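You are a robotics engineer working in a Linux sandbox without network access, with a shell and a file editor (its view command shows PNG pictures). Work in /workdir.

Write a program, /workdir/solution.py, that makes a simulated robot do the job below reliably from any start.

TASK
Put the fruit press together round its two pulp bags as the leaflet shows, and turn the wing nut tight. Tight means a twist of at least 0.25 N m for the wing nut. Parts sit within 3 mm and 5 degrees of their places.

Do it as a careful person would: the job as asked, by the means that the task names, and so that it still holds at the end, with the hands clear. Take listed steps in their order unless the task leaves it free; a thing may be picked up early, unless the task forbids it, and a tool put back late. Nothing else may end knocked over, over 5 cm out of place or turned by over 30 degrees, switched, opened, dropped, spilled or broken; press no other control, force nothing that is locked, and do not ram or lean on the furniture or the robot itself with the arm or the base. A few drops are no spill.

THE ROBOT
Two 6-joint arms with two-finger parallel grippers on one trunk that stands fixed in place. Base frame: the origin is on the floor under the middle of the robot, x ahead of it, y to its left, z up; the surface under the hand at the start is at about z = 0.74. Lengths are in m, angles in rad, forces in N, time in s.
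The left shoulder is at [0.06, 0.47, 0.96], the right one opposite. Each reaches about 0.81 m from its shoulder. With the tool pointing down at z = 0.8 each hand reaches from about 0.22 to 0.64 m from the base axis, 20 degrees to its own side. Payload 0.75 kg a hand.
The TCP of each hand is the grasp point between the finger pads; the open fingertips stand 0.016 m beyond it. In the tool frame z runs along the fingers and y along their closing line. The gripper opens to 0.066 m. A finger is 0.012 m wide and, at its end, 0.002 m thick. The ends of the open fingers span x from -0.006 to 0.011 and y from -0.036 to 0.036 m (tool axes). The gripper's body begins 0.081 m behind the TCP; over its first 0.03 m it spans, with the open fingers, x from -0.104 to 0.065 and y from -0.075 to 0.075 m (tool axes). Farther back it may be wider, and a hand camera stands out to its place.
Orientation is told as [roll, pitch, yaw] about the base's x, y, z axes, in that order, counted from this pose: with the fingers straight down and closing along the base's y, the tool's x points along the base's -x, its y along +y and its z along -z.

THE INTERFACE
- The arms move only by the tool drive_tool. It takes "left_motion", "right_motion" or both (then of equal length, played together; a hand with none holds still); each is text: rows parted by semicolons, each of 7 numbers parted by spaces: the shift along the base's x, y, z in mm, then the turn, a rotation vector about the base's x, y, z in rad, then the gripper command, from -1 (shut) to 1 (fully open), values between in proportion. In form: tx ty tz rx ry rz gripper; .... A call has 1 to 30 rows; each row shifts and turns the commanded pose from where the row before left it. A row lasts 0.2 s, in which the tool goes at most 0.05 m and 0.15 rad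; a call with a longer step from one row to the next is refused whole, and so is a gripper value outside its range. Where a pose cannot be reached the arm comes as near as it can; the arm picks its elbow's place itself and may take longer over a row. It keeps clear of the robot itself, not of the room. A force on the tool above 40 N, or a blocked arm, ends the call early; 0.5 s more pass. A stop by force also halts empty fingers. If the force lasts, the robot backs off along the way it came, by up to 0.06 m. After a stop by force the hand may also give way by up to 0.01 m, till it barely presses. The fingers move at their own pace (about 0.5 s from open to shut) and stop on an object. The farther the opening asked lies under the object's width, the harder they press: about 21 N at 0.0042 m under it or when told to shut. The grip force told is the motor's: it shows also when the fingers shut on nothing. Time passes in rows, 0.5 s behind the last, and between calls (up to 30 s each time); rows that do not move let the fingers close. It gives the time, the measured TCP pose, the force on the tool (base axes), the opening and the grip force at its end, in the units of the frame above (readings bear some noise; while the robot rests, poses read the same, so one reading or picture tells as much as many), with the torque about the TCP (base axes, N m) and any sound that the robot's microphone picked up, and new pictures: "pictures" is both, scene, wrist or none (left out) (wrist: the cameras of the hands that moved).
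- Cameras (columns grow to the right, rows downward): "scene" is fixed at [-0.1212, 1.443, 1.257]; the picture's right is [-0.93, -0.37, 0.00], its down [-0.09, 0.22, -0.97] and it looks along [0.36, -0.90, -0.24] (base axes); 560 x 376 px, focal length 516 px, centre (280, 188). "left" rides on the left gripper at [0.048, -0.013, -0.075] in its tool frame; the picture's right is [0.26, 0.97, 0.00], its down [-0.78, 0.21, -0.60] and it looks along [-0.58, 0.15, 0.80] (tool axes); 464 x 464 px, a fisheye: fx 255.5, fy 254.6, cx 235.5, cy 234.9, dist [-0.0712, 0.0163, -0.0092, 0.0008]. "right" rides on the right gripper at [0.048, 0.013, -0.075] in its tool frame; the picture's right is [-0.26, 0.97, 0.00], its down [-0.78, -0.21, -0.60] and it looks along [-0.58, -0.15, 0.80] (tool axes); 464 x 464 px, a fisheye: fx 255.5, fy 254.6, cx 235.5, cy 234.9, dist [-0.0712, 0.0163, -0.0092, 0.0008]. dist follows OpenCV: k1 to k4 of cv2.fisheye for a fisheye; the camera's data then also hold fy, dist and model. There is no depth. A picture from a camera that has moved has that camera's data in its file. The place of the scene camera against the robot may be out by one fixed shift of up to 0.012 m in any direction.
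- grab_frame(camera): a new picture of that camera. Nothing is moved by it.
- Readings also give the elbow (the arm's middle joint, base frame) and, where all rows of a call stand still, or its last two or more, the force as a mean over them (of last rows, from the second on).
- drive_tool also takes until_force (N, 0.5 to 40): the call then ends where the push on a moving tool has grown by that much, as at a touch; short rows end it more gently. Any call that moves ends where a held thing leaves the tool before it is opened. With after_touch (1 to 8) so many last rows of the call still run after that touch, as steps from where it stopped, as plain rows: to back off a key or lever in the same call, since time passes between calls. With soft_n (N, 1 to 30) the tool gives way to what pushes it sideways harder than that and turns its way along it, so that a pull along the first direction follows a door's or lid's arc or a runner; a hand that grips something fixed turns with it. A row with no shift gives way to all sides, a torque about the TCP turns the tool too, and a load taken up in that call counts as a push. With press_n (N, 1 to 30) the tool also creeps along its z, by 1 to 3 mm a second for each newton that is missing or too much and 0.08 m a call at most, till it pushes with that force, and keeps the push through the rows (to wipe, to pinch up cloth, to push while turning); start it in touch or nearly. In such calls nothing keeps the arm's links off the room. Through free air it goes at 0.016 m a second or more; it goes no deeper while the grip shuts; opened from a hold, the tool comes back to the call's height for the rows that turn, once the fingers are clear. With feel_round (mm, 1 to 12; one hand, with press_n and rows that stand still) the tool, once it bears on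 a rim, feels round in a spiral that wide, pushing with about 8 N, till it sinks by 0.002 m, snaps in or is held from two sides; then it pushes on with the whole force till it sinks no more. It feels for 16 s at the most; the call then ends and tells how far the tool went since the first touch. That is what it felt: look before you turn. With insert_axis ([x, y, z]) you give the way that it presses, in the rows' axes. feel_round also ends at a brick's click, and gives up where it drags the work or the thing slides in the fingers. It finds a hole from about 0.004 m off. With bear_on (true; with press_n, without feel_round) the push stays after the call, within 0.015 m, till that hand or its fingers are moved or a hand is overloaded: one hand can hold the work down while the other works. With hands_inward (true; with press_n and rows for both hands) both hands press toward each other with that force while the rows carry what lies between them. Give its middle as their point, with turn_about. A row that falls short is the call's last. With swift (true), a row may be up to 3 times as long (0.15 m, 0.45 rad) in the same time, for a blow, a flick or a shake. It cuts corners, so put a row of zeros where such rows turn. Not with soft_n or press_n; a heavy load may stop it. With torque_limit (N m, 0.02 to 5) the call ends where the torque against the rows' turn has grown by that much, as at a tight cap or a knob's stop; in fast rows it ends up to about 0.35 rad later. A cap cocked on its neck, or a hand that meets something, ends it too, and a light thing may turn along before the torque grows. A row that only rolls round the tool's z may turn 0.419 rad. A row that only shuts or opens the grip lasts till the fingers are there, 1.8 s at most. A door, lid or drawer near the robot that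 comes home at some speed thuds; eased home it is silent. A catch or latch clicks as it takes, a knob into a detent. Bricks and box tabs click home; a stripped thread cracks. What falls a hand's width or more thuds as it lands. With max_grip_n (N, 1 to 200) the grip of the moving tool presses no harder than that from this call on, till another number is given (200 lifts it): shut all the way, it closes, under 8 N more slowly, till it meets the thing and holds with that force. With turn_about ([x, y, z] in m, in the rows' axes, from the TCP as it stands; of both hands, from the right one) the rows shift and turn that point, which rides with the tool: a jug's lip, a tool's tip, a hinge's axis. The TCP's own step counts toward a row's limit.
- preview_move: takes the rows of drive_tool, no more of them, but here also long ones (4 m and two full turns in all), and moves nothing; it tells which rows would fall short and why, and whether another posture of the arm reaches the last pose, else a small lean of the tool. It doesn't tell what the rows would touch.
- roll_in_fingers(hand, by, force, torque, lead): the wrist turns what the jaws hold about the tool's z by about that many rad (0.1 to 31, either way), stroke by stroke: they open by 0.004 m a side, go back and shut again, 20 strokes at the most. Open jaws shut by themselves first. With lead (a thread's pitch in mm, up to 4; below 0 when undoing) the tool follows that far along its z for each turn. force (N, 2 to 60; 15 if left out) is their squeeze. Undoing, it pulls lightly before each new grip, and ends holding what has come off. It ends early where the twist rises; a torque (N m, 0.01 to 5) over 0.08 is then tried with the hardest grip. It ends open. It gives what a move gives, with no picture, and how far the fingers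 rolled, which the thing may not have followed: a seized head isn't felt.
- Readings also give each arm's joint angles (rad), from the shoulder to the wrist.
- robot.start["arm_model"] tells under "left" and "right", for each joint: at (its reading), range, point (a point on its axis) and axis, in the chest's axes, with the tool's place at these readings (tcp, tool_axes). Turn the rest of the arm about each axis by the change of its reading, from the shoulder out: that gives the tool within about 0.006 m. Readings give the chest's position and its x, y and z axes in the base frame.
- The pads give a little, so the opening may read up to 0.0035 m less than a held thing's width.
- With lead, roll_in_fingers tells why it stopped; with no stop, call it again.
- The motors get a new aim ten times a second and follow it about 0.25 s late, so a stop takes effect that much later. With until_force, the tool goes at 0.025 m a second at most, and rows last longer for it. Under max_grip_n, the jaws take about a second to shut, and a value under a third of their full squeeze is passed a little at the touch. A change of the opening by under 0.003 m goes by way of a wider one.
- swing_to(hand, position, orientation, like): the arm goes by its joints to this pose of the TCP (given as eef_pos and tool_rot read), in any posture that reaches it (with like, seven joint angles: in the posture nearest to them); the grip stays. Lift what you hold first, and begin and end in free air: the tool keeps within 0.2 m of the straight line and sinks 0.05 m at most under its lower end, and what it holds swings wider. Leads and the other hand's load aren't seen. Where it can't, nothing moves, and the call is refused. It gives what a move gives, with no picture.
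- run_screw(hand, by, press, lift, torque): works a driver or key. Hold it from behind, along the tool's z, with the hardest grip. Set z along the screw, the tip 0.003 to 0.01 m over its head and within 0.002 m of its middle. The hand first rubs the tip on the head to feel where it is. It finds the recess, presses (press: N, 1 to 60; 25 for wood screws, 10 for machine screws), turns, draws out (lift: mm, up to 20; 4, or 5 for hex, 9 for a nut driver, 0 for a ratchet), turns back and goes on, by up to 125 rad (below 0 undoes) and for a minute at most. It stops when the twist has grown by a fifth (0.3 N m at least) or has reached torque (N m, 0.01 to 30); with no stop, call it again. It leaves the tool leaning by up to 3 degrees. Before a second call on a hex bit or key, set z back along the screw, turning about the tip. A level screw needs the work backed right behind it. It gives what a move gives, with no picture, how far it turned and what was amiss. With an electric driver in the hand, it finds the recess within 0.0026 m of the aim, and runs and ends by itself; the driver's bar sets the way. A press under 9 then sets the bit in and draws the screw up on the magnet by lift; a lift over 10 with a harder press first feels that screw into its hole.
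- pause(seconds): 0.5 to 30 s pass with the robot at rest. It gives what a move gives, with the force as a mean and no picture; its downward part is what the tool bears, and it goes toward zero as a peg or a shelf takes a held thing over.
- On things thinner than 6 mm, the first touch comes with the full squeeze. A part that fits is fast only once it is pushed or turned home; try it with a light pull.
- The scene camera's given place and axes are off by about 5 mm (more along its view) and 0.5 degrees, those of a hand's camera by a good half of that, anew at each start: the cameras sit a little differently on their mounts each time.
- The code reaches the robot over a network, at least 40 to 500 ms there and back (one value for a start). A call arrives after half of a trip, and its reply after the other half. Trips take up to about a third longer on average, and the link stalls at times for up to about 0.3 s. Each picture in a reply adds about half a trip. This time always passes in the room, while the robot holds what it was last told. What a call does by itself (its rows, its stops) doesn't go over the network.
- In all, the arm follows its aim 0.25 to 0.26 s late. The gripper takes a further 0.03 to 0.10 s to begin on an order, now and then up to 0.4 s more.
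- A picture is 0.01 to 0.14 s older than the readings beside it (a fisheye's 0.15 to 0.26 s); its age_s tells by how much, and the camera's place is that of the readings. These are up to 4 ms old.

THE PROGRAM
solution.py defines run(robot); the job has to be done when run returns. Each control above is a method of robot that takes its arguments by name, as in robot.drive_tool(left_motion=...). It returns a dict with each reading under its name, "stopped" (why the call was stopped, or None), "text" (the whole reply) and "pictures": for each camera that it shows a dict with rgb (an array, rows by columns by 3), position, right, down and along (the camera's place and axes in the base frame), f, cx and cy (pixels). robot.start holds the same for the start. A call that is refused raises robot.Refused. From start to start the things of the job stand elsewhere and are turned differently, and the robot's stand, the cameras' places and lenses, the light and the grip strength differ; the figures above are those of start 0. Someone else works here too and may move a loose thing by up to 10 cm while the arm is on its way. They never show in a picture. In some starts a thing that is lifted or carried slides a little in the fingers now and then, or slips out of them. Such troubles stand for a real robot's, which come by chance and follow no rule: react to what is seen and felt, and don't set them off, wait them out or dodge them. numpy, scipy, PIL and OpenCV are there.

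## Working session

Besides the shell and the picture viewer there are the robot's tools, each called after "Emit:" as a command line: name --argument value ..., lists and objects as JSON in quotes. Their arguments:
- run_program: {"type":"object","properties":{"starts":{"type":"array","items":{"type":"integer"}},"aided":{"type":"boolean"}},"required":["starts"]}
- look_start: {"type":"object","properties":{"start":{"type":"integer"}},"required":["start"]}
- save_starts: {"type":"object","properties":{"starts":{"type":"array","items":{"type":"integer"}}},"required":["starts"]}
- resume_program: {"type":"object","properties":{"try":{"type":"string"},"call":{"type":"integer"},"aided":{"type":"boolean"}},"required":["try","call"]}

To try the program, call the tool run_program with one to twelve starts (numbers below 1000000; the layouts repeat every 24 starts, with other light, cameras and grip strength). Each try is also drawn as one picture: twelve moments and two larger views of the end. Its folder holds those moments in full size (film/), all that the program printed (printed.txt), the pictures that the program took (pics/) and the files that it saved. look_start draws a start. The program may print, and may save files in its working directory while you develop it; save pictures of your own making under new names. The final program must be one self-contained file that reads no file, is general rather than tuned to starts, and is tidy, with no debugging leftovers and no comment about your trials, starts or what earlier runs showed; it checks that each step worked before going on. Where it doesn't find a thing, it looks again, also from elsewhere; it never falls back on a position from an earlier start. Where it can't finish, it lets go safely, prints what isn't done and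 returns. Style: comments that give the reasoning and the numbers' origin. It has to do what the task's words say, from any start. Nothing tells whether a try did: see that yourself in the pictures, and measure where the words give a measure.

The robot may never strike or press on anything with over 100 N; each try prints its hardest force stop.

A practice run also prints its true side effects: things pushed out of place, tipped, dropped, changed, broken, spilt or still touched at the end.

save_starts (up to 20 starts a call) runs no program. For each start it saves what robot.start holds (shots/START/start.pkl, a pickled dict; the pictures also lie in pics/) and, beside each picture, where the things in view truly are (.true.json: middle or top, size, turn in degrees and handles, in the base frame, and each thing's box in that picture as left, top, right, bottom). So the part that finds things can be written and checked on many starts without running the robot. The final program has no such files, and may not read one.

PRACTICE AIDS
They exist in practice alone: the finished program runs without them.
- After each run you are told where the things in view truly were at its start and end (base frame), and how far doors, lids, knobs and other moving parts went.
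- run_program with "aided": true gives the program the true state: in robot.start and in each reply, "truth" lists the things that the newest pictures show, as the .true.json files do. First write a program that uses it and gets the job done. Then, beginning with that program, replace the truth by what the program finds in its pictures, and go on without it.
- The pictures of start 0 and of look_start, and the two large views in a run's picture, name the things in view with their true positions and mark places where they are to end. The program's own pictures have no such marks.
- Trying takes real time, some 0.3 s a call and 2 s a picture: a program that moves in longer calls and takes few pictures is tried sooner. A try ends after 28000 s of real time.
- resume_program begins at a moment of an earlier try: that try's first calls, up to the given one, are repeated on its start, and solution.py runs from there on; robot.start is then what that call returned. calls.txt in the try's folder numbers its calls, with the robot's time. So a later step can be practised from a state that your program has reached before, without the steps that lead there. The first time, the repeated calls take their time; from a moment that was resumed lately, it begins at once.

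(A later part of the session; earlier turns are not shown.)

```bash
cd /workdir; cat src/55_finding.py src/60_eyes.py
```

```text
# ---------------------------------------------------------------- finding things
WORK_AREA = np.array([[0.17, -0.72], [0.85, 0.72]])  # what the hands reach, in front of the robot's bench
ATTITUDES = np.array([np.eye(3)] * 5 + [rx(np.pi), rx(np.pi / 2), rx(-np.pi / 2), ry(np.pi / 2), ry(-np.pi / 2)])


def table_tint(views):
    """The commonest tint near that of pale wood, where the views show the table's plane."""
    points = np.c_[RANDOM.uniform(*WORK_AREA, (5000, 2)), np.full(5000, TABLE)]
    pixels = [view.project(points) for view in views]
    colours = np.vstack([view.sample(view.image, at[view.shows(at)]) for view, at in zip(views, pixels)])
    seen, tint = tints(colours[colours.max(1) < 248]), np.array([0.15, 0.25, 5.4])
    for width in (0.1, 0.06, 0.04, 0.03, 0.03):
        tint = np.average(seen, 0, np.exp(-0.5 * (((seen - tint) / [width, width, 0.12]) ** 2).sum(1)) + 1e-9)
    return np.float32(tint)


def agreement(material, points, views):
    """How well the views agree that the points, along the last axis but one, are of the material:
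    from 1 down to -1. Bare ground speaks against it; another part may merely stand in front."""
    worth, telling = np.full(WHITE + 1, -0.3), np.ones(WHITE + 1)
    worth[[UNSEEN, PINE, WALNUT, GLARE, material]], telling[UNSEEN] = (0, -1, -1, -0.5, 1), 0
    if material in (WHITE, BRASS):  # metal often glares
        worth[GLARE], telling[GLARE] = 0.1, 0.2
    votes = seen = 0
    for view in views:
        labels = view.labels_at(points)
        votes, seen = votes + worth[labels].mean(-1), seen + telling[labels].mean(-1)
    return votes / (seen + 0.03 * len(views) + 0.02)


def best_views(point, views, count=6):
    """The nearest views that show the point."""
    showing = [view for view in views if view.shows(view.project(point))]
    return sorted(showing, key=lambda view: norm(view.camera[:3, 3] - point))[:count]


def sights_of(room, point, views, without=()):
    """The views, each with the things that may stand between it and something at the point."""
    sights = []
    for view in views:
        camera, screens = view.camera, Solids()
        line = np.linspace(camera[:3, 3], point, 12)
        for thing in room.things:
            if thing not in without and norm(line - thing.middle, axis=1).min() < thing.shape.reach + 0.08:
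                screens += thing.shape.solids.at(thing.T)
        sights.append(Sight(view, camera, screens))
    return sights


def unexplained(room, views, without=()):
    """Copies of the views that are blind where known things show."""
    hulls = [(thing.shape.material, apply(thing.T, thing.shape.bulk.corners(0.003)))
             for thing in room.things if thing not in without]
    copies = [copy.copy(view) for view in views]
    for view in copies:
        covered, view.labels = np.zeros_like(view.labels), view.labels.copy()
        for material, corners in hulls:
            for hull in np.int32(view.project(corners)):
                cv2.fillConvexPoly(covered, cv2.convexHull(hull), 1)
            view.labels[(covered > 0) & (view.labels == material)] = UNSEEN
            covered[:] = 0
    return copies


def oddness(room, shape, T):
    """A price for poses that things seldom take: sunk in the ground, afloat, or not upright."""
    skin = apply(T, shape.skin)
    afloat = (skin[..., 2] - room.lookup(room.height, skin)).min(-1)
    sunk = (room.lookup(room.lowest, skin) - skin[..., 2]).max(-1)
    upright = (T[..., None, 2, :3] * shape.alike[:, :3, 2]).sum(-1).max(-1)
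    return 30 * np.maximum(0, sunk - 0.003) + np.clip(20 * (afloat - 0.002), 0, 0.2) + 0.1 * np.minimum(1, 1 - upright) ** 0.5


def evolve(T, worth, doubt, pivot):
    """Breeds poses from the guesses T, in ever smaller steps, toward the one of the greatest worth.
    doubt sets the first steps, which turn about the pivot."""
    for scale in (1, 0.75, 0.55, 0.4, 0.28, 0.2, 0.14, 0):
        T = T[np.argsort(-worth(T))[:25]]
        steps = (RANDOM.normal(0, scale, (300, 6)) * RANDOM.random((300, 6)) ** 2) @ np.linalg.cholesky(doubt).T
        T = np.vstack([T, nudged(T[np.arange(300) % len(T)] @ pose(pivot), steps) @ pose(-pivot)])
    return T[0]


def fitted(room, shape, T, views, without=(), shift=0.004, turn=0.15, width=3):
    """The fit near T to the nearest views. Its quality is high only if both edges and colour agree.
    Most things stand level on the ground, so that is tried too, and preferred if it fits as well."""
    middle = apply(T, shape.middle)
    views = best_views(middle, views)
    sights = sights_of(room, middle, views, without)
    T = min(T @ shape.alike, key=tilt_of)
    guesses = [(T, spread([shift] * 3, [turn] * 3), 1.0)]
    if tilt_of(T) < 0.5 and T[2, 3] < BOARD + 0.02:
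        R = rz(yaw_of(T))
        ground = np.median(room.lookup(room.height, apply(T, shape.skin)))
        guesses.append((pose(np.r_[(middle - R @ shape.middle)[:2], min(ground, BOARD)], R),
                        spread(shift, shift, 0.002, 0.01, 0.01, turn), 1.08))
    fits = []
    for T, doubt, favour in guesses:
        fit = Fit(shape, T, carried(doubt, pose(apply(T, shape.middle)), T[:3, 3]), sights,
                  np.geomspace(width, 0.8, 6))
        fit.colour = agreement(shape.material, apply(fit.T, shape.body), views)
        fit.quality = favour * fit.score * fit.count / (fit.count + 30) * max(fit.colour, 0)
        fits.append(fit)
    return max(fits, key=lambda fit: fit.quality)


def guesses_in(room, shape, views, area, without):
    """Poses in which the part may rest on the ground in the area, the likeliest first."""
    cell = min(0.008, 0.25 * shape.reach)
    low, high = np.r_[area[0], TABLE], np.r_[area[1], BOARD + shape.body[:, 2].max() + 0.025]
    axes = [np.arange(a, b, cell) for a, b in zip(low, high)]
    spots = grid(*axes)
    worth = np.full(len(spots), -0.3)
    free = room.lookup(room.table, spots) & (room.lookup(room.height, spots) <= BOARD)
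    worth[free] = agreement(shape.material, spots[free, None], views)
    spots, volume = spots[worth > 0.1], worth.reshape([len(axis) for axis in axes])
    spots = spots[room.distance(spots, without, ground=False) > 0.008]
    if not len(spots):
        return np.zeros((0, 4, 4))
    count = min(100000, 300 * len(spots))
    R = rz(RANDOM.uniform(0, 2 * np.pi, count)) @ RANDOM.choice(ATTITUDES, count)
    at = RANDOM.choice(spots, count) - np.einsum("nij,nj->ni", R, RANDOM.choice(shape.body, count))
    at[:, 2] = room.lookup(room.height, at + R @ shape.middle) - (R[:, 2] @ shape.skin.T).min(1)
    T = pose(at, R)
    inside, outside = (ndimage.map_coordinates(volume, np.moveaxis((apply(T, points[:16]) - low) / cell, -1, 0),
                                               order=0, cval=-0.2) for points in (shape.body, shape.halo))
    merit = inside.mean(1) - 0.7 * np.maximum(outside, 0).mean(1) + 0.1 * (R[:, 2, 2] > 0.9)
    return T[np.argsort(-merit)[:max(3000, count // 5)]]


def search(room, shape, views, area, count=1, without=()):
    """Up to count parts of this shape in the area (two corners), apart from the known things."""
    views = unexplained(room, views, without)
    guesses, fits = guesses_in(room, shape, views, area, without), []
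    for _ in range(2 * count + 8):
        if not len(guesses) or sum(fit.quality > SURE for fit in fits) >= count:
            break
        middles = apply(guesses, shape.middle)
        away, seen = norm(middles - middles[0], axis=1), best_views(middles[0], views)
        T = evolve(guesses[away < 0.02][:200],
                   lambda T: agreement(shape.material, apply(T, shape.body), seen) - oddness(room, shape, T),
                   spread(0.015, 0.015, 0.01, 0.3, 0.3, 0.6), shape.middle)
        fit = max((fitted(room, shape, T @ turn, views, without) for turn in shape.nearly_alike),
                  key=lambda fit: fit.quality)
        fit.quality *= 1 - oddness(room, shape, fit.T)
        rivals = [other for other in fits if shape.bulk.distance(apply(inv(other.T) @ fit.T, shape.body)).min() < 0.003]
        if fit.quality > max([LIKELY] + [other.quality for other in rivals]):
            fits = [other for other in fits if other not in rivals] + [fit]
        guesses = guesses[away > max(0.02, 0.5 * shape.reach * (fit.quality < 0.7 * LIKELY))]
        if fit in fits:
            depth = shape.bulk.distance(apply(inv(fit.T) @ guesses, shape.body[:6]).reshape(-1, 3))
            guesses = guesses[depth.reshape(-1, 6).min(1) > 0.005]
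    return sorted(fits, key=lambda fit: -fit.quality)[:count]


LIKELY, SURE = 0.25, 0.5


def patches(mask, least):
    """The outlines of the mask's solid patches of more than least square metres."""
    solid = cv2.morphologyEx(mask.astype(np.uint8), cv2.MORPH_OPEN, np.ones((5, 5)))
    outlines = cv2.findContours(solid, cv2.RETR_EXTERNAL, cv2.CHAIN_APPROX_SIMPLE)[0]
    return [outline for outline in outlines if cv2.contourArea(outline) * CELL ** 2 > least]


def filled(outlines):
    """The mask of the outlines' convex hulls."""
    mask = np.zeros(MAP_SIZE, np.uint8)
    for outline in outlines:
        cv2.fillConvexPoly(mask, cv2.convexHull(np.int32(np.round(outline))), 1)
    return mask > 0


def chart_ground(room, views):
    """Maps the table, the boards on it and the leaflet's stand. Near views count the most."""
    points = np.c_[room.cells(), np.full(np.prod(MAP_SIZE), (TABLE + BOARD) / 2)]
    votes = np.zeros((WHITE + 1, len(points)))
    for view in views:
        labels = view.labels_at(points)
        # The floor beyond the table has much the same tint as table and paper, but it is darker.
        dim = np.log(view.sample(view.image[..., 0], view.project(points)) + 6) < view.arm.table_tint[2] - 0.7
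        labels[dim & np.isin(labels, (PINE, WHITE))] = UNKNOWN
        votes[labels, np.arange(len(points))] += norm(points - view.camera[:3, 3], axis=1) ** -4
    share = (votes / (votes[UNKNOWN:].sum(0) + 1e-9)).reshape(-1, *MAP_SIZE)
    ground = share[[PINE, WALNUT, OAK]].sum(0)
    boards = patches((share[WALNUT] + share[OAK] > 0.7 * ground) & (share[WALNUT] + share[OAK] > 0.3), 0.02)
    room.board = filled([cv2.boxPoints(cv2.minAreaRect(outline)) for outline in boards])
    beside = ndimage.binary_dilation(room.board, iterations=6)
    pale = [outline for outline in patches(share[PINE] + share[GLARE] > 0.7, 0.002)
            if (filled([outline]) & beside).any()]
    room.table = filled([np.vstack(pale + boards)]) if pale else room.table
    paper = filled(patches((share[WHITE] + share[GLARE] > 0.5) & (share[WHITE] > 0.2) & room.table, 0.03))
    room.height = np.where(ndimage.binary_dilation(room.board), BOARD, TABLE)
    room.lowest = np.where(ndimage.binary_erosion(room.board & (share[WALNUT] > 0.3), iterations=2), BOARD, TABLE)
    room.height[ndimage.binary_dilation(paper, iterations=4)] = LEAFLET_TOP
# ---------------------------------------------------------------- looking
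PARTS = {STAVE: 8, BAG: 2, PLATE: 1, SCREEN: 1, HOOP: 1, NUT: 1, WASHER: 1}  # the tall ones hide the others
CLEAR_RAY = np.array([0, -math.sin(0.3), math.cos(0.3)])  # in the fisheye's axes, just past the fingertips


class Eyes:
    """Takes pictures from well chosen places, and keeps what is known of the room true to them."""

    def __init__(self, robot, room):
        self.robot, self.room = robot, room
        self.calibration = self.pan = None

    def look(self, arm):
        if arm.load:
            thing, held = arm.load
            thing.T = arm.tool @ held
        return View(arm, self.robot.grab_frame(camera=arm.side)["pictures"][arm.side])

    def vantages(self, arm, point, distances):
        """Free postures in which the fisheye looks at the point, and the fisheye's places."""
        bearing = math.atan2(*(point - arm.shoulder)[1::-1])
        *angles, distance = grid(bearing + np.radians([-70, -35, 0, 35, 70]), np.radians([-15, 0, 15, 30, 45, 60]),
                                 np.radians([-90, -45, 0, 45, 90]), distances).T
        R = leaning(*angles) @ arm.mount[:3, :3]
        eyes = point - distance[:, None] * (R @ CLEAR_RAY)
        q = arm.ik(pose(eyes, R) @ inv(arm.mount))
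        usable = arm.slack(q) > 0.12
        if usable.any():
            usable[usable] = self.room.clearance(arm, q[usable], FULL_OPENING, load=arm.load) > 0.025
        return q[usable], eyes[usable]

    def look_at(self, point, unlike=(), arms=None, nearest=0.2):
        """Looks at the point from near by and steeply, and from another side than the given views did."""
        choices = []
        for arm in arms or self.room.arms:
            q, eyes = self.vantages(arm, point, nearest + np.array([0, 0.05, 0.1, 0.17, 0.25]))
            if not len(q):
                continue
            rays = unit(eyes - point)
            hidden = self.room.distance(point + rays[:, None] * np.linspace(0.06, 0.2, 15)[:, None], ground=False) < 0
            cost = (4 * norm(eyes - point, axis=1) - rays[:, 2] + 0.6 * hidden.any(1)
                    + 0.3 * norm((q - arm.q) * SWEEP, axis=1))
            for view in unlike:
                off = view.camera[:3, 3] - point
                if norm(off) < nearest + 0.2 and view.shows(view.project(point)):
                    cost += 0.8 * np.exp(-(norm(rays - unit(off), axis=1) / 0.35) ** 2)
            choices += [(cost[i], arm, q[i]) for i in np.argsort(cost)[:4]]
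        for _, arm, q in sorted(choices, key=lambda choice: choice[0]):
            with contextlib.suppress(NoWay):
                self.room.go(arm, q)
                if not arm.load and arm.grip < FULL_OPENING:
                    arm.set_grip(FULL_OPENING)
                return [self.look(arm)]
        return []

    def survey(self, earlier=()):
        """Looks the table over, each hand its own half."""
        views = []
        for arm in self.room.arms:
            for x, y in ((0.3, 0.52), (0.5, 0.5), (0.68, 0.45), (0.66, 0.27), (0.48, 0.29), (0.3, 0.3),
                         (0.3, 0.08), (0.46, 0.06), (0.62, 0.06)):
                views += self.look_at(np.array([x, arm.sign * y, BOARD]), earlier, [arm], nearest=0.3)
        return views

    def sight_pan(self, view):
        """Where the pan is as this view has it, which is what counts for the hand that took it."""
        expected, doubt = self.calibration.pan, self.calibration.expected_doubt(view)
        starts = [expected]
        if doubt[0, 0] + doubt[1, 1] > 0.004 ** 2:
            ring, prior = heading(np.arange(24) * np.pi / 12), np.linalg.inv(doubt)

            def worth(T):
                inside, outside = (agreement(RED, apply(T, radius * ring + 0.055 * UP), [view])
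                                   for radius in (0.097, 0.12))
                off = gap(T, expected)
                return inside - outside - 0.01 * ((off @ prior) * off).sum(1)

            guesses = nudged(expected, RANDOM.multivariate_normal(np.zeros(6), doubt, 2000))
            T = evolve(guesses, worth, doubt / 4, np.zeros(3))
            turns = np.radians([-18, -9, 0, 9, 18]) if doubt[5, 5] > 0.15 ** 2 else np.radians([-4, 0, 4])
            starts = T @ pose(R=rz(turns + wrap(yaw_of(expected) - yaw_of(T))))
        sights = sights_of(self.room, self.pan.middle, [view], [self.pan])
        fit = max((Fit(PAN, expected, doubt, sights, start=start) for start in starts), key=lambda fit: fit.score)
        note("pan", fit.score, fit.count, gap(fit.T, expected) * 1e3)  #dev
        if fit.score < 0.55 or fit.count < 120:
            return None
        seen = inv(view.camera) @ fit.T
        self.calibration.add(view, fit)
        self.follow_pan()
        return view.camera @ seen

    def follow_pan(self):
        self.pan.T = self.calibration.pan
        for thing in self.room.things:
            if thing.seat:
                thing.T = self.pan.T @ thing.in_pan

    def pan_roughly(self, views):
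        """The middle of the largest patch of red."""
        points = np.c_[self.room.cells(), np.full(np.prod(MAP_SIZE), TABLE + 0.05)]
        red = np.maximum(agreement(RED, points[:, None], views), 0).reshape(MAP_SIZE)
        red = ndimage.gaussian_filter(red, 0.05 / CELL)
        return points[red.argmax()] - 0.05 * UP if red.max() > 0.2 else None

    def find_spout(self, views):
        """The sockets repeat every eighth of a turn; only the spout tells which way the pan faces."""
        turned = self.calibration.pan @ pose(R=rz(np.arange(8) * np.pi / 4))
        self.calibration.pan = turned[agreement(RED, apply(turned, SPOUT), views).argmax()]
        self.calibration.pan_may_have_moved(0, 0)
        self.follow_pan()

    def calibrate(self, views):
        """Each hand looks at the pan from those postures that tell the most about its errors."""
        point = self.pan_roughly(views)
        if point is None:
            raise Trouble("the pan is not to be seen")
        self.calibration = calibration = Calibration(self.room.arms, pose(point))
        self.pan = Thing(PAN, calibration.pan)
        self.room.things = [self.pan]
        for arm in self.room.arms[::-1]:
            q, eyes = self.vantages(arm, point + 0.05 * UP, (0.27, 0.32, 0.37, 0.42))
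            slopes = np.array([calibration.slopes(arm, posture - arm.offset, point) for posture in q])
            noise = calibration.NOISE * (norm(eyes - point, axis=1)[:, None, None] / 0.28) ** 3
            tried, good = np.zeros(len(q)), 0
            for _ in range(10):
                gain = (np.linalg.slogdet(slopes @ calibration.doubt @ slopes.swapaxes(1, 2) + noise)[1]
                        - np.linalg.slogdet(noise)[1])
                best = np.argmax(gain - 3 * tried)
                tried += np.exp(-(norm(q - q[best], axis=1) / 0.5) ** 2)
                self.room.go(arm, q[best])
                views.append(self.look(arm))
                good += self.sight_pan(views[-1]) is not None
                if good == 6:
                    break
            else:
                raise Trouble("the %s hand's camera could not make out the pan" % arm.side)
        self.find_spout(views[-12:])

    def refind_pan(self, arms=None):
        """After the pan has been moved."""
        views = []
        for _ in range(3):
            point = self.pan.T[:3, 3] + 0.05 * UP
            for _ in range(2):
                views += self.look_at(point, views, arms, nearest=0.28)
            point = self.pan_roughly(views)
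            if point is not None:
                self.calibration.pan = pose(np.r_[point[:2], self.pan.T[2, 3]], self.pan.T[:3, :3])
                self.calibration.pan_may_have_moved(0.03, 0.3)
                if sum(self.sight_pan(view) is not None for view in views) >= 2:
                    return self.find_spout(views)
        raise Trouble("the pan is not to be seen")

    def take_stock(self, views):
        """Finds the loose parts, and looks again from elsewhere at what is doubtful or missing."""
        room = self.room
        for attempt in range(5):
            room.things = [thing for thing in room.things if thing.quality > SURE or thing.seat or thing is self.pan]
            missing = []
            for shape, count in PARTS.items():
                count -= sum(thing.shape is shape for thing in room.things)
                fits = search(room, shape, views, WORK_AREA, count) if count else []
                room.things += [Thing(shape, fit.T, fit.quality) for fit in fits]
                missing += [shape] * (count - len(fits))
            loose = [thing for thing in room.things if not thing.seat and thing is not self.pan]
            for thing in loose:  # now that it is known what hides what
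                fit = fitted(room, thing.shape, thing.T, unexplained(room, views, [thing]), [thing])
                thing.T, thing.quality = fit.T, fit.quality
            note("stock", [(t.shape.name[-5:], t.quality) for t in loose if t.quality < 0.6], [s.name for s in missing])  #dev
            spots = [thing.middle for thing in sorted(loose, key=lambda thing: thing.quality)
                     if thing.quality < (0.45 if attempt == 0 else 0.35)][:4]
            if not missing and (not spots or attempt > 1):
                room.unknown_top = 0
                return
            room.unknown_top = BOARD + 0.11  # a stave in the rack
            staves = [thing.middle for thing in loose if thing.shape is STAVE]
            if STAVE in missing and staves:
                spots += [np.mean(staves, 0) + (0.03, y, 0) for y in (-0.1, 0, 0.1)]
            if missing and (attempt > 0 or not spots):
                views += self.survey(views)
            for spot in spots:
                views += self.look_at(spot, views)
        raise Trouble("not to be found: " + ", ".join(shape.name for shape in missing))

    def start_over(self):
        """Looks the whole table over afresh."""
        views = self.survey()
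        if self.calibration is None:
            for arm in self.room.arms:
                arm.table_tint = table_tint([view for view in views if view.arm is arm])
            self.calibrate(views)
            chart_ground(self.room, views)
        for thing in self.room.things:
            thing.quality = 0.0
        self.take_stock(views)

    def refind(self, thing):
        """Looks for a loose thing round where it was last, and then everywhere."""
        views, middle = [], thing.middle * [1, 1, 0] + BOARD * UP
        top, self.room.unknown_top = self.room.unknown_top, BOARD + 2 * thing.shape.middle[2]
        try:
            for reach in (0.16, 0.3):
                for _ in range(3):
                    views += self.look_at(middle, views, nearest=reach + 0.1)
                area = np.clip([middle[:2] - reach, middle[:2] + reach], *WORK_AREA)
                fits = search(self.room, thing.shape, views, area, without=[thing])
                if fits and fits[0].quality > 0.35:
                    thing.T, thing.quality = fits[0].T, fits[0].quality
                    note("refound", thing.shape.name, thing.quality, thing.middle - middle, tilt_of(thing.T))  #dev
                    return
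        finally:
            self.room.unknown_top = top
        self.start_over()

    def in_hand(self, view, shift, turn):
        """Measures how the load lies in the fingers, which leave it free only along their faces."""
        thing, held = view.arm.load
        doubt = carried(spread(shift, 0.0005, shift, 0.02, turn, 0.02), pose(PAD), held[:3, 3])
        fit = Fit(thing.shape, held, doubt, [Sight(view, view.arm.mount, Solids())], (7, 5, 3.5, 2.5, 1.5, 1, 0.8, 0.8))
        note("held", fit.score, fit.count, gap(fit.T, held) * 1e3)  #dev
        if fit.score > 0.35:
            view.arm.load = thing, fit.T
            thing.T = view.arm.tool @ fit.T
        return fit.score > 0.35
```

```bash
cd /workdir; cat src/70_hands.py src/80_job.py; cat dev/rec.py dev/x3.py dev/build.py
```

```text
# ---------------------------------------------------------------- picking and placing
LIFT = 0.045  # takes the fingers clear of a part, or a part out of the rack


class Place(NamedTuple):
    """Where a part is to go."""
    T: np.ndarray  # in the pan's axes if it is in the press, else in the room's
    in_press: bool = False
    catches: tuple = ()  # the heights over the place at which the part may catch on a rim
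    drop: float = 0.0  # from how high it may be let slide home where the fingers have no room

    @property
    def lift(self):
        """How far above the place the part, or the fingers that have let it go, are free."""
        return max((LIFT, *(catch + 0.015 for catch in self.catches)))


class Hands:
    def __init__(self, room, eyes):
        self.room, self.eyes = room, eyes

    def pose_of(self, place):
        return self.eyes.pan.T @ place.T if place.in_press else place.T

    def place_costs(self, arm, thing, place, grips=None):
        """As Room.holds, for each height of letting go; and these heights."""
        drops = np.linspace(0, place.drop, 1 + math.ceil(place.drop / 0.004))
        return np.array([self.room.holds(arm, thing, shifted(self.pose_of(place), drop * UP), place.lift - drop,
                                         grips, release=True) + 50 * drop for drop in drops]), drops

    def place_table(self, thing, place):
        """The cost of putting the thing there, for each arm (rows) and grip (columns)."""
        return np.array([self.place_costs(arm, thing, place)[0].min((0, 1)) for arm in self.room.arms])

    def pick_table(self, thing, place=None):
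        """The same for taking it from where it is, or from the place."""
        T, lift = (self.pose_of(place), place.lift) if place else (thing.T, LIFT)
        return np.array([self.room.holds(arm, thing, T, lift).min(0) for arm in self.room.arms])

    def straight(self, arm, goal, pace=0.5, bias=0.0, **options):
        """Moves the tool to the goal along a line; bias is added to the joints' angles."""
        start = arm.fk(arm.plan - bias)
        way = gap(goal, start)
        count = 1 + int(max(norm(way[:3]) / 0.015, norm(way[3:]) / 0.1))
        path = arm.ik(nudged(start, np.outer(np.arange(1, count + 1) / count, way)))
        if np.isnan(path).any():
            raise NoWay("the %s arm cannot reach that far" % arm.side)
        arm.move(path + bias, pace, rest=1, **options)

    def settle(self, arm, goal, point, tolerance):
        """Trims the tool onto the goal by its readings; returns the joints' bias that does it."""
        for _ in range(4):
            miss = arm.miss(goal, point)
            note("miss", miss * 1e3)  #dev
            if norm(miss[:2]) < tolerance and abs(miss[2]) < 3 * tolerance and norm(miss[3:]) < 0.02:
                break
            arm.move([arm.plan + arm.trim(goal, point)], rest=1)
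        return arm.plan - arm.ik(goal)

    def rise(self, arm, height):
        """Straight up, as far as the arm reaches."""
        path = arm.ik(shifted(arm.fk(arm.plan), np.outer(np.linspace(0, height, 2 + int(height / 0.015))[1:], UP)))
        path = path[np.cumprod(arm.slack(path) > -0.05) > 0]
        if len(path):
            arm.move(path, 0.4)

    def pick(self, arm, thing, index):
        """Takes the thing with its grip of that index."""
        shape, room = thing.shape, self.room
        grip, lift = shape.grips[index], thing.seat.lift if thing.seat else LIFT

        def tool_pose():
            costs = room.holds(arm, thing, thing.T, lift, [grip])[:, 0]
            tools = thing.T @ shape.alike @ grip.T
            costs = costs + 0.1 * np.nan_to_num(norm(arm.ik(tools)[:, 3:] - [0, 1.3, 0], axis=1))
            costs = costs + 0.3 * np.nan_to_num(norm(arm.ik(tools) - arm.q, axis=1)) * (not arm.parked) * looked
            if not np.isfinite(costs.min()):
                raise NoWay("no room to take the " + shape.name)
            return tools[costs.argmin()]

        looked = False
        room.go(arm, arm.ik(shifted(tool_pose(), lift * UP)))
        if arm.grip < FULL_OPENING:
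            arm.set_grip(FULL_OPENING)
        views = unexplained(room, [self.eyes.look(arm)], [thing])
        fit = max((fitted(room, shape, thing.T @ turn, views, [thing], 0.004, 0.1, 7) for turn in shape.nearly_alike),
                  key=lambda fit: fit.quality)
        note("pick", shape.name, arm.side, index, fit.score, fit.colour, fit.count, (apply(fit.T, shape.middle) - thing.middle) * 1e3, tilt_of(fit.T))  #dev
        if fit.quality < LIKELY:
            raise Trouble("the %s is not where it was" % shape.name)
        thing.T, looked = fit.T, True
        tool = tool_pose()
        room.go(arm, arm.ik(shifted(tool, lift * UP)))
        arm.set_grip(grip.opening)
        self.straight(arm, shifted(tool, 0.024 * UP))
        bias = self.settle(arm, shifted(tool, 0.024 * UP), PAD, 0.0012)
        for height in (0.008, 0):
            self.straight(arm, shifted(tool, height * UP), 0.3, bias)
            miss = arm.miss(shifted(tool, height * UP), PAD)
            note("down", miss * 1e3)  #dev
            if miss[2] < -0.004:
                raise Trouble("the fingers struck the " + shape.name)
        arm.set_grip(0)
        note("shut", arm.opening, grip.width, arm.miss(tool, PAD) * 1e3)  #dev
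        if not -0.006 < arm.opening - grip.width < 0.004:
            raise Trouble("the fingers missed the " + shape.name)
        held = inv(arm.tool) @ tool @ inv(grip.T)
        held[1, 3] = inv(grip.T)[1, 3]  # the fingers have centred it
        arm.load, thing.seat = (thing, held), None
        self.rise(arm, lift)
        arm.move([], rest=1)
        self.eyes.in_hand(self.eyes.look(arm), 0.002, 0.08)

    def put(self, arm, place):
        """Lowers the load onto its place and lets go."""
        thing, held = arm.load
        shape, room, eyes = thing.shape, self.room, self.eyes
        costs, drops = self.place_costs(arm, thing, place, [Grip(inv(held), arm.opening + 0.002, 0, 0)])
        if not np.isfinite(costs.min()):
            raise NoWay("no room to put the %s down" % shape.name)
        drop, attitude, _ = np.unravel_index(costs.argmin(), costs.shape)
        drop, top = drops[drop], max((*place.catches, 0.004)) + 0.008
        goal = self.pose_of(place) @ shape.alike[attitude]
        note("put", shape.name, arm.side, place.in_press, costs.min(), drop)  #dev

        def tool_at(height):
            return shifted(goal, height * UP) @ inv(arm.load[1])

        room.go(arm, arm.ik(tool_at(top + 0.007)))
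        for attempt in range(4):
            view = eyes.look(arm)
            eyes.in_hand(view, 0.002, 0.06)
            if place.in_press:
                pan = eyes.sight_pan(view)
                if pan is None:
                    raise PanMoved("the pan is not where it was")
                goal = pan @ place.T @ shape.alike[attitude]
            point = apply(inv(tool_at(0)), self.pose_of(place)[:3, 3])
            self.straight(arm, tool_at(top - 0.003), 0.3)
            bias = self.settle(arm, tool_at(top - 0.003), point, 0.0007)
            stages = sorted({max(drop, catch - 0.006) for catch in place.catches} | {drop}, reverse=True)
            for height in stages:
                self.straight(arm, tool_at(height), 0.25, bias)
                miss = arm.miss(tool_at(height), point)
                note("down", height, miss * 1e3, arm.reply[arm.side + "_force"])  #dev
                if miss[2] < -0.0035:
                    break
            else:
                view = eyes.look(arm)
                eyes.in_hand(view, 0.002, 0.06)
                miss = gap(thing.T, shifted(goal, drop * UP))
                note("seat", miss * 1e3)  #dev
                if miss[2] < 0.004:
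                    break
            self.straight(arm, tool_at(top + 0.004), 0.3, bias)
        else:
            raise Trouble("the %s does not go into its place" % shape.name)
        arm.load = None
        thing.T = goal
        arm.set_grip(arm.opening + 0.002 + LET_GO)
        self.rise(arm, max(LIFT, place.lift - drop))
        if place.in_press:
            thing.seat, thing.in_pan = place, place.T @ shape.alike[attitude]
            eyes.calibration.pan_may_have_moved(0.0005, 0.003)

    def carry(self, thing, place):
        costs = self.pick_table(thing) + self.place_table(thing, place)
        if not np.isfinite(costs.min()):
            raise NoWay("no hand can take the %s there" % thing.shape.name)
        arm, index = np.unravel_index(costs.argmin(), costs.shape)
        self.pick(self.room.arms[arm], thing, index)
        self.put(self.room.arms[arm], place)

    def free_spots(self, thing, count):
        """Random places on level ground where the thing stands well clear of the others."""
        room, shape = self.room, thing.shape
        points = np.c_[RANDOM.uniform((0.2, -0.55), (0.6, 0.55), (4000, 2)), np.zeros(4000)]
        points[:, 2] = room.lookup(room.height, points)
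        radius = norm((shape.skin - shape.middle)[:, :2], axis=1).max()
        rim = points[:, None] + (radius + 0.015) * heading(np.arange(12) * np.pi / 6)
        level = (room.lookup(room.table, rim) & (room.lookup(room.height, rim) == points[:, 2:])
                 & (room.lookup(room.lowest, rim) == points[:, 2:])).all(1)
        points = points[level & (room.distance(points + 0.01 * UP, [thing], ground=False) > radius + 0.025)][:count]
        R = rz(RANDOM.uniform(0, 2 * np.pi, len(points)))
        return [Place(T) for T in pose(points - R @ (shape.middle * [1, 1, 0]), R)]

    def best_stop(self, thing, stops, onward):
        """The best of the stops on the thing's way to a place whose costs are onward, and its cost."""
        first, best = self.pick_table(thing), (None, np.inf)
        for stop in stops:
            there = self.pick_table(thing, stop)
            cost = (first + there).min() + (there + onward).min()
            if cost < best[1]:
                best = stop, cost
        return best

    def bring(self, thing, place, stops=None, onward=None):
        """Takes the thing to the place, by way of a stop where it changes hands or grips if need be."""
        onward = self.place_table(thing, place)
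        direct = (self.pick_table(thing) + onward).min()
        if direct > 1.5:
            stop, cost = self.best_stop(thing, self.free_spots(thing, 120) if stops is None else stops, onward)
            note("relay", thing.shape.name, direct, cost)  #dev
            if cost + 1 < direct:
                self.carry(thing, stop)
        self.carry(thing, place)
# ---------------------------------------------------------------- the job
def seat(height, catches, drop=0.0, turn=0.0, radius=0.0):
    """A place in the press; all heights are over the table."""
    return Place(pose(radius * heading(turn) + height * UP, rz(turn)), True, tuple(c - height for c in catches), drop)


SCREEN_TOP = FLOOR + 0.0023
BAG_TOP, STAVE_TOP = SCREEN_TOP + 0.08, FLOOR + 0.11
HUB_TOP = BAG_TOP + 0.05
SEATS = {SCREEN: [seat(FLOOR, [SPINDLE_TOP, SOCKET_TOP], 0.032)],
         BAG: [seat(SCREEN_TOP, [SOCKET_TOP + 0.003], 0.024, turn) for turn in (0, np.pi)],
         STAVE: [seat(FLOOR, [SOCKET_TOP], 0, k * np.pi / 4, SOCKET_RADIUS) for k in range(8)],
         HOOP: [seat(STAVE_TOP - 0.018, [STAVE_TOP])],
         PLATE: [seat(BAG_TOP, [SPINDLE_TOP, STAVE_TOP + 0.003])],
         WASHER: [seat(HUB_TOP, [SPINDLE_TOP], 0.004)],
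         NUT: [seat(SPINDLE_TOP, [SPINDLE_TOP])]}


class Job:
    def __init__(self, robot):
        self.room = Room([Arm(robot, "left"), Arm(robot, "right")])
        self.eyes = Eyes(robot, self.room)
        self.hands = Hands(self.room, self.eyes)
        for arm in self.room.arms:
            find_mount(arm, robot.start["pictures"][arm.side])

    def loose(self, shape):
        return [thing for thing in self.room.things if thing.shape is shape and not thing.seat]

    def free_seats(self, shape):
        return [seat for seat in SEATS[shape] if all(thing.seat is not seat for thing in self.room.things)]

    def pan_target(self):
        """Where the pan had best stand, and the things in its way there. For the nut one hand must
        reach it straight from above; the nearer it is to the staves' hand, the fewer change hands."""
        room, pan = self.room, self.eyes.pan
        shifts = np.c_[grid(np.arange(-0.26, 0.011, 0.005), np.arange(-0.1, 0.101, 0.005)), np.zeros(55 * 41)]
        way = pan.T[:3, 3] + shifts[:, None] * np.linspace(0.25, 1, 7)[:, None]
        # The pan swings round by some degrees as it is pulled, so its feet need room.
        margin = CELL * ndimage.distance_transform_edt(room.table & (room.height == TABLE))
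        feet = room.lookup(margin, way[:, :, None] + FEET @ pan.T[:3, :3].T).min(2)
        left, right = (norm((way[:, -1] - arm.shoulder)[:, :2], axis=1) for arm in room.arms)
        cost = (20 * np.maximum(0, np.minimum(left, right) - 0.51) + 2 * np.maximum(0, left - 0.5)
                + 0.5 * np.maximum(0, right - 0.55) + 0.3 * norm(shifts, axis=1)
                + 40 * np.maximum(0, 0.035 - feet[:, -1]) + 40 * np.maximum(0, 0.025 - feet.min(1)))
        spout = way + 0.12 * pan.T[:3, 0]
        blocked = {}
        for thing in room.things:
            if thing is not pan and not thing.seat:
                skin = apply(thing.T, thing.shape.skin)[::3, :2]
                body, tip = (norm(at[..., None, :2] - skin, axis=-1).min((1, 2)) for at in (way, spout))
                blocked[thing] = (body < PAN_RADIUS + 0.025) | (tip < 0.04)
                cost = cost + blocked[thing] * (1.0 if thing.shape is STAVE else 0.06)
        cost[norm(shifts, axis=1).argmin()] = cost[norm(shifts, axis=1).argmin()] - 0.1
        best = cost.argmin()
        note("target", shifts[best], cost[best], left[best], right[best], feet[best].min())  #dev
        return shifts[best], [thing for thing in blocked if blocked[thing][best]]

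    def clear_away(self, thing, shift):
        """Sets a thing down out of the pan's way, where it can be taken on to its seat."""
        room, hands, pan = self.room, self.hands, self.eyes.pan
        ghosts = [Thing(PAN, shifted(pan.T, share * shift)) for share in (0.5, 1)]
        room.things += ghosts
        stops = hands.free_spots(thing, 120)
        room.things = room.things[:-2]
        place = SEATS[thing.shape][0]
        pan.T, T = ghosts[1].T, pan.T
        onward = np.minimum(hands.place_table(thing, place), 3)
        pan.T = T
        stop, _ = hands.best_stop(thing, stops, onward)
        if stop is None:
            raise NoWay("no place to put the %s aside" % thing.shape.name)
        hands.carry(thing, stop)

    def drag_pan(self, shift):
        """Pulls the pan by its rim, which is gripped as nearly ahead of its middle as can be."""
        room, hands, pan = self.room, self.hands, self.eyes.pan
        ahead, choices = math.atan2(shift[1], shift[0]), []
        for arm in room.arms:
            aside, lean, roll, flip = grid(np.radians(np.arange(-90, 91, 7.5)), np.radians([-15, 0, 10, 20]),
                                           [0], [-1, 1]).T
            R = leaning(ahead + aside + np.pi, lean, flip * np.pi / 2)
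            tools = pose(pan.T[:3, 3] + 0.103 * heading(ahead + aside) + 0.0545 * UP - R @ PAD, R)
            q = arm.ik(np.stack([shifted(tools, step) for step in (0 * UP, 0.045 * UP, shift, shift + 0.045 * UP)]))
            slack = arm.slack(q).min(0)
            usable = (slack > 0.05) & (np.abs(wrap(ahead + aside - yaw_of(pan.T))) > 0.25)
            for i in np.flatnonzero(usable):
                if room.clearance(arm, q[:, i], 0.03, [pan]).min() > 0.01:
                    choices.append((abs(aside[i]) + abs(lean[i]) + 3 * max(0, 0.25 - slack[i]), arm, tools[i]))
        if not choices:
            raise NoWay("no hand can reach the pan's rim")
        cost, arm, tool = min(choices, key=lambda choice: choice[0])
        note("drag", arm.side, cost)  #dev
        room.go(arm, arm.ik(shifted(tool, 0.045 * UP)))
        held, seen = inv(pan.T) @ tool, self.eyes.sight_pan(self.eyes.look(arm))
        if seen is None:
            raise PanMoved("the pan is not where it was")
        tool = seen @ held
        arm.set_grip(0.024)
        hands.straight(arm, tool, 0.3)
        arm.set_grip(0)
        note("rim", arm.opening, arm.miss(tool, PAD) * 1e3)  #dev
        hands.straight(arm, shifted(tool, shift), 0.2)
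        note("pulled", arm.opening, arm.miss(shifted(tool, shift), PAD) * 1e3, arm.reply[arm.side + "_force"])  #dev
        arm.move([arm.q], rest=1)  # takes the strain off the arm before the fingers open
        pan.T = shifted(pan.T, (arm.tool - tool)[:3, 3] * [1, 1, 0])
        arm.set_grip(0.024)
        hands.rise(arm, 0.05)
        self.eyes.refind_pan()

    def pull_pan_near(self):
        for _ in range(8):
            shift, things = self.pan_target()
            if norm(shift) < 0.012:
                return
            if things:
                self.clear_away(things[0], shift)
            else:
                self.drag_pan(shift)

    def fit_next(self, shape):
        """Puts in one part of this kind. Parts are matched with seats so that the grips suit both,
        and the seat that would be hardest to fill last comes first."""
        room, hands = self.room, self.hands
        things, seats = self.loose(shape), self.free_seats(shape)
        picks = np.array([hands.pick_table(thing) for thing in things])
        costs = np.array([(picks + hands.place_table(things[0], seat)).min((1, 2)) for seat in seats])
        costs = np.minimum(costs, 5 + np.minimum(picks.min((1, 2)), 5))
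        partners = linear_sum_assignment(costs)[1]
        late = []
        for seat, partner in zip(seats, partners):
            others = [Thing(shape, hands.pose_of(other)) for other in seats if other is not seat]
            room.things += others
            late.append((picks[partner] + hands.place_table(things[0], seat)).min())
            room.things = room.things[:len(room.things) - len(others)]
        first = np.lexsort((costs[np.arange(len(seats)), partners], np.minimum(late, 9)))[-1]
        note("next", shape.name, costs[np.arange(len(seats)), partners], np.array(late), first)  #dev
        stops = [seat for seat in seats if seat is not seats[first]] if shape is STAVE else None
        hands.bring(things[partners[first]], seats[first], stops)

    def run(self):
        if self.eyes.pan is None:
            for arm in self.room.arms:
                self.room.park(arm)
            self.eyes.start_over()
        checkpoint(self, "found")  #dev
        if len(self.free_seats(SCREEN)):
            self.pull_pan_near()
        for shape in SEATS:
            while self.free_seats(shape) and shape is not NUT:
                checkpoint(self, shape.name)  #dev
                self.fit_next(shape)
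        checkpoint(self, "nut")  #dev
import pickle, time, traceback, os, sys, glob
class Rec:
    me=None
    def __init__(s,robot):
        s.r=robot; s.start=robot.start; s.Refused=robot.Refused; s.f=open('log.pkl','wb'); s.n=0; s.t=0; pickle.dump(('start',{},robot.start),s.f); Rec.me=s; s.o=open('notes.txt','w')
    def __getattr__(s,name):
        def call(**kw):
            r=getattr(s.r,name)(**kw); s.n+=1; s.t=r.get('t',s.t); pickle.dump((name,kw,r),s.f); s.f.flush(); return r
        return call
def fmt(x):
    if isinstance(x,(float,np.floating)): return '%.3g'%x if abs(x)<1 else '%.1f'%x
    if isinstance(x,np.ndarray): return '['+' '.join('%.1f'%v if np.abs(x).max()>1 else '%.3f'%v for v in x.ravel())+']'
    if isinstance(x,(list,tuple)): return '('+' '.join(map(fmt,x))+')'
    return str(x)
def note(*a):
    s=Rec.me
    if s: print(s.n,' '.join(map(fmt,a)),file=s.o,flush=True)
    else: print(*map(fmt,a))
def named():
    N={k:v for k,v in globals().items() if isinstance(v,Shape)}
    for sh,L in SEATS.items():
        for i,p in enumerate(L): N['seat %s %d'%(sh.name,i)]=p
    for c in(Arm,Room,Thing,Eyes,Hands,Job,Calibration,Solids,Place,View): N[c.__name__]=c
    N['robot']=Rec.me; return N
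def checkpoint(job,what=''):
    ids={id(v):k for k,v in named().items() if v is not None}
    def flat(o):
        if id(o) in ids: return ('@',ids[id(o)])
        if type(o).__name__ in('Arm','Room','Thing','Eyes','Hands','Job','Calibration','Solids'):
            if id(o) not in seen: seen[id(o)]=None; seen[id(o)]=(type(o).__name__,{k:flat(v) for k,v in o.__dict__.items() if k not in('views',)})
            return ('#',id(o))
        if type(o) in(list,tuple): return (type(o).__name__,[flat(v) for v in o])
        if type(o) is dict: return ('dict',[(flat(k),flat(v)) for k,v in o.items() if k!='pictures'])
        return ('=',o)
    seen={}; top=flat(job); pickle.dump((top,seen),open('state_%d.pkl'%Rec.me.n,'wb')); note('checkpoint',what,'t',Rec.me.t)
def restore(path):
    top,seen=pickle.load(open(path,'rb')); N=named(); objs={i:object.__new__(N[c]) for i,(c,d) in seen.items()}
    def un(x):
        k,v=x
        return N[v] if k=='@' else objs[v] if k=='#' else v if k=='=' else {un(a):un(b) for a,b in v} if k=='dict' else {'list':list,'tuple':tuple}[k](map(un,v))
    for i,(c,d) in seen.items(): objs[i].__dict__.update({k:un(v) for k,v in d.items()})
    return un(top)
def dev_job(robot):
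    """a fresh job, or the saved one whose readings match a resumed start"""
    robot=Rec(robot)
    if robot.start.get('t',0)<1: return Job(robot)
    for f in sorted(glob.glob('/workdir/runs/*/state_*.pkl'),key=os.path.getmtime)[::-1]:
        seen=pickle.load(open(f,'rb'))[1]
        ts=[dict((k[1],v[1]) for k,v in d['reply'][1]).get('t') for c,d in seen.values() if c=='Arm']
        if abs(max(ts)-robot.start['t'])<.02 and f.split('/')[-2].split('_')[1]==os.getcwd().split('_')[-1]:
            robot.n=int(f.split('_')[-1][:-4]); print('resumed',f); return restore(f)
    raise RuntimeError('no state for t=%s in %s'%(robot.start['t'],os.getcwd()))
def run(robot):
    job=dev_job(robot)
    try: job.run()
    except Exception as e:
        note(traceback.format_exc()); print('FAILED',Rec.me.n,repr(e))
"""build.py [extra.py ...]: concatenates src/*.py (and dev extras) into solution.py"""
import sys,glob
s=''.join(open(f).read() for f in sorted(glob.glob('/workdir/src/*.py')))
for f in sys.argv[1:]: s+='\n'+open(f).read()
open('/workdir/solution.py','w').write(s.rstrip()+'\n'); compile(s,'solution.py','exec'); print(s.count('\n'),'lines')
```

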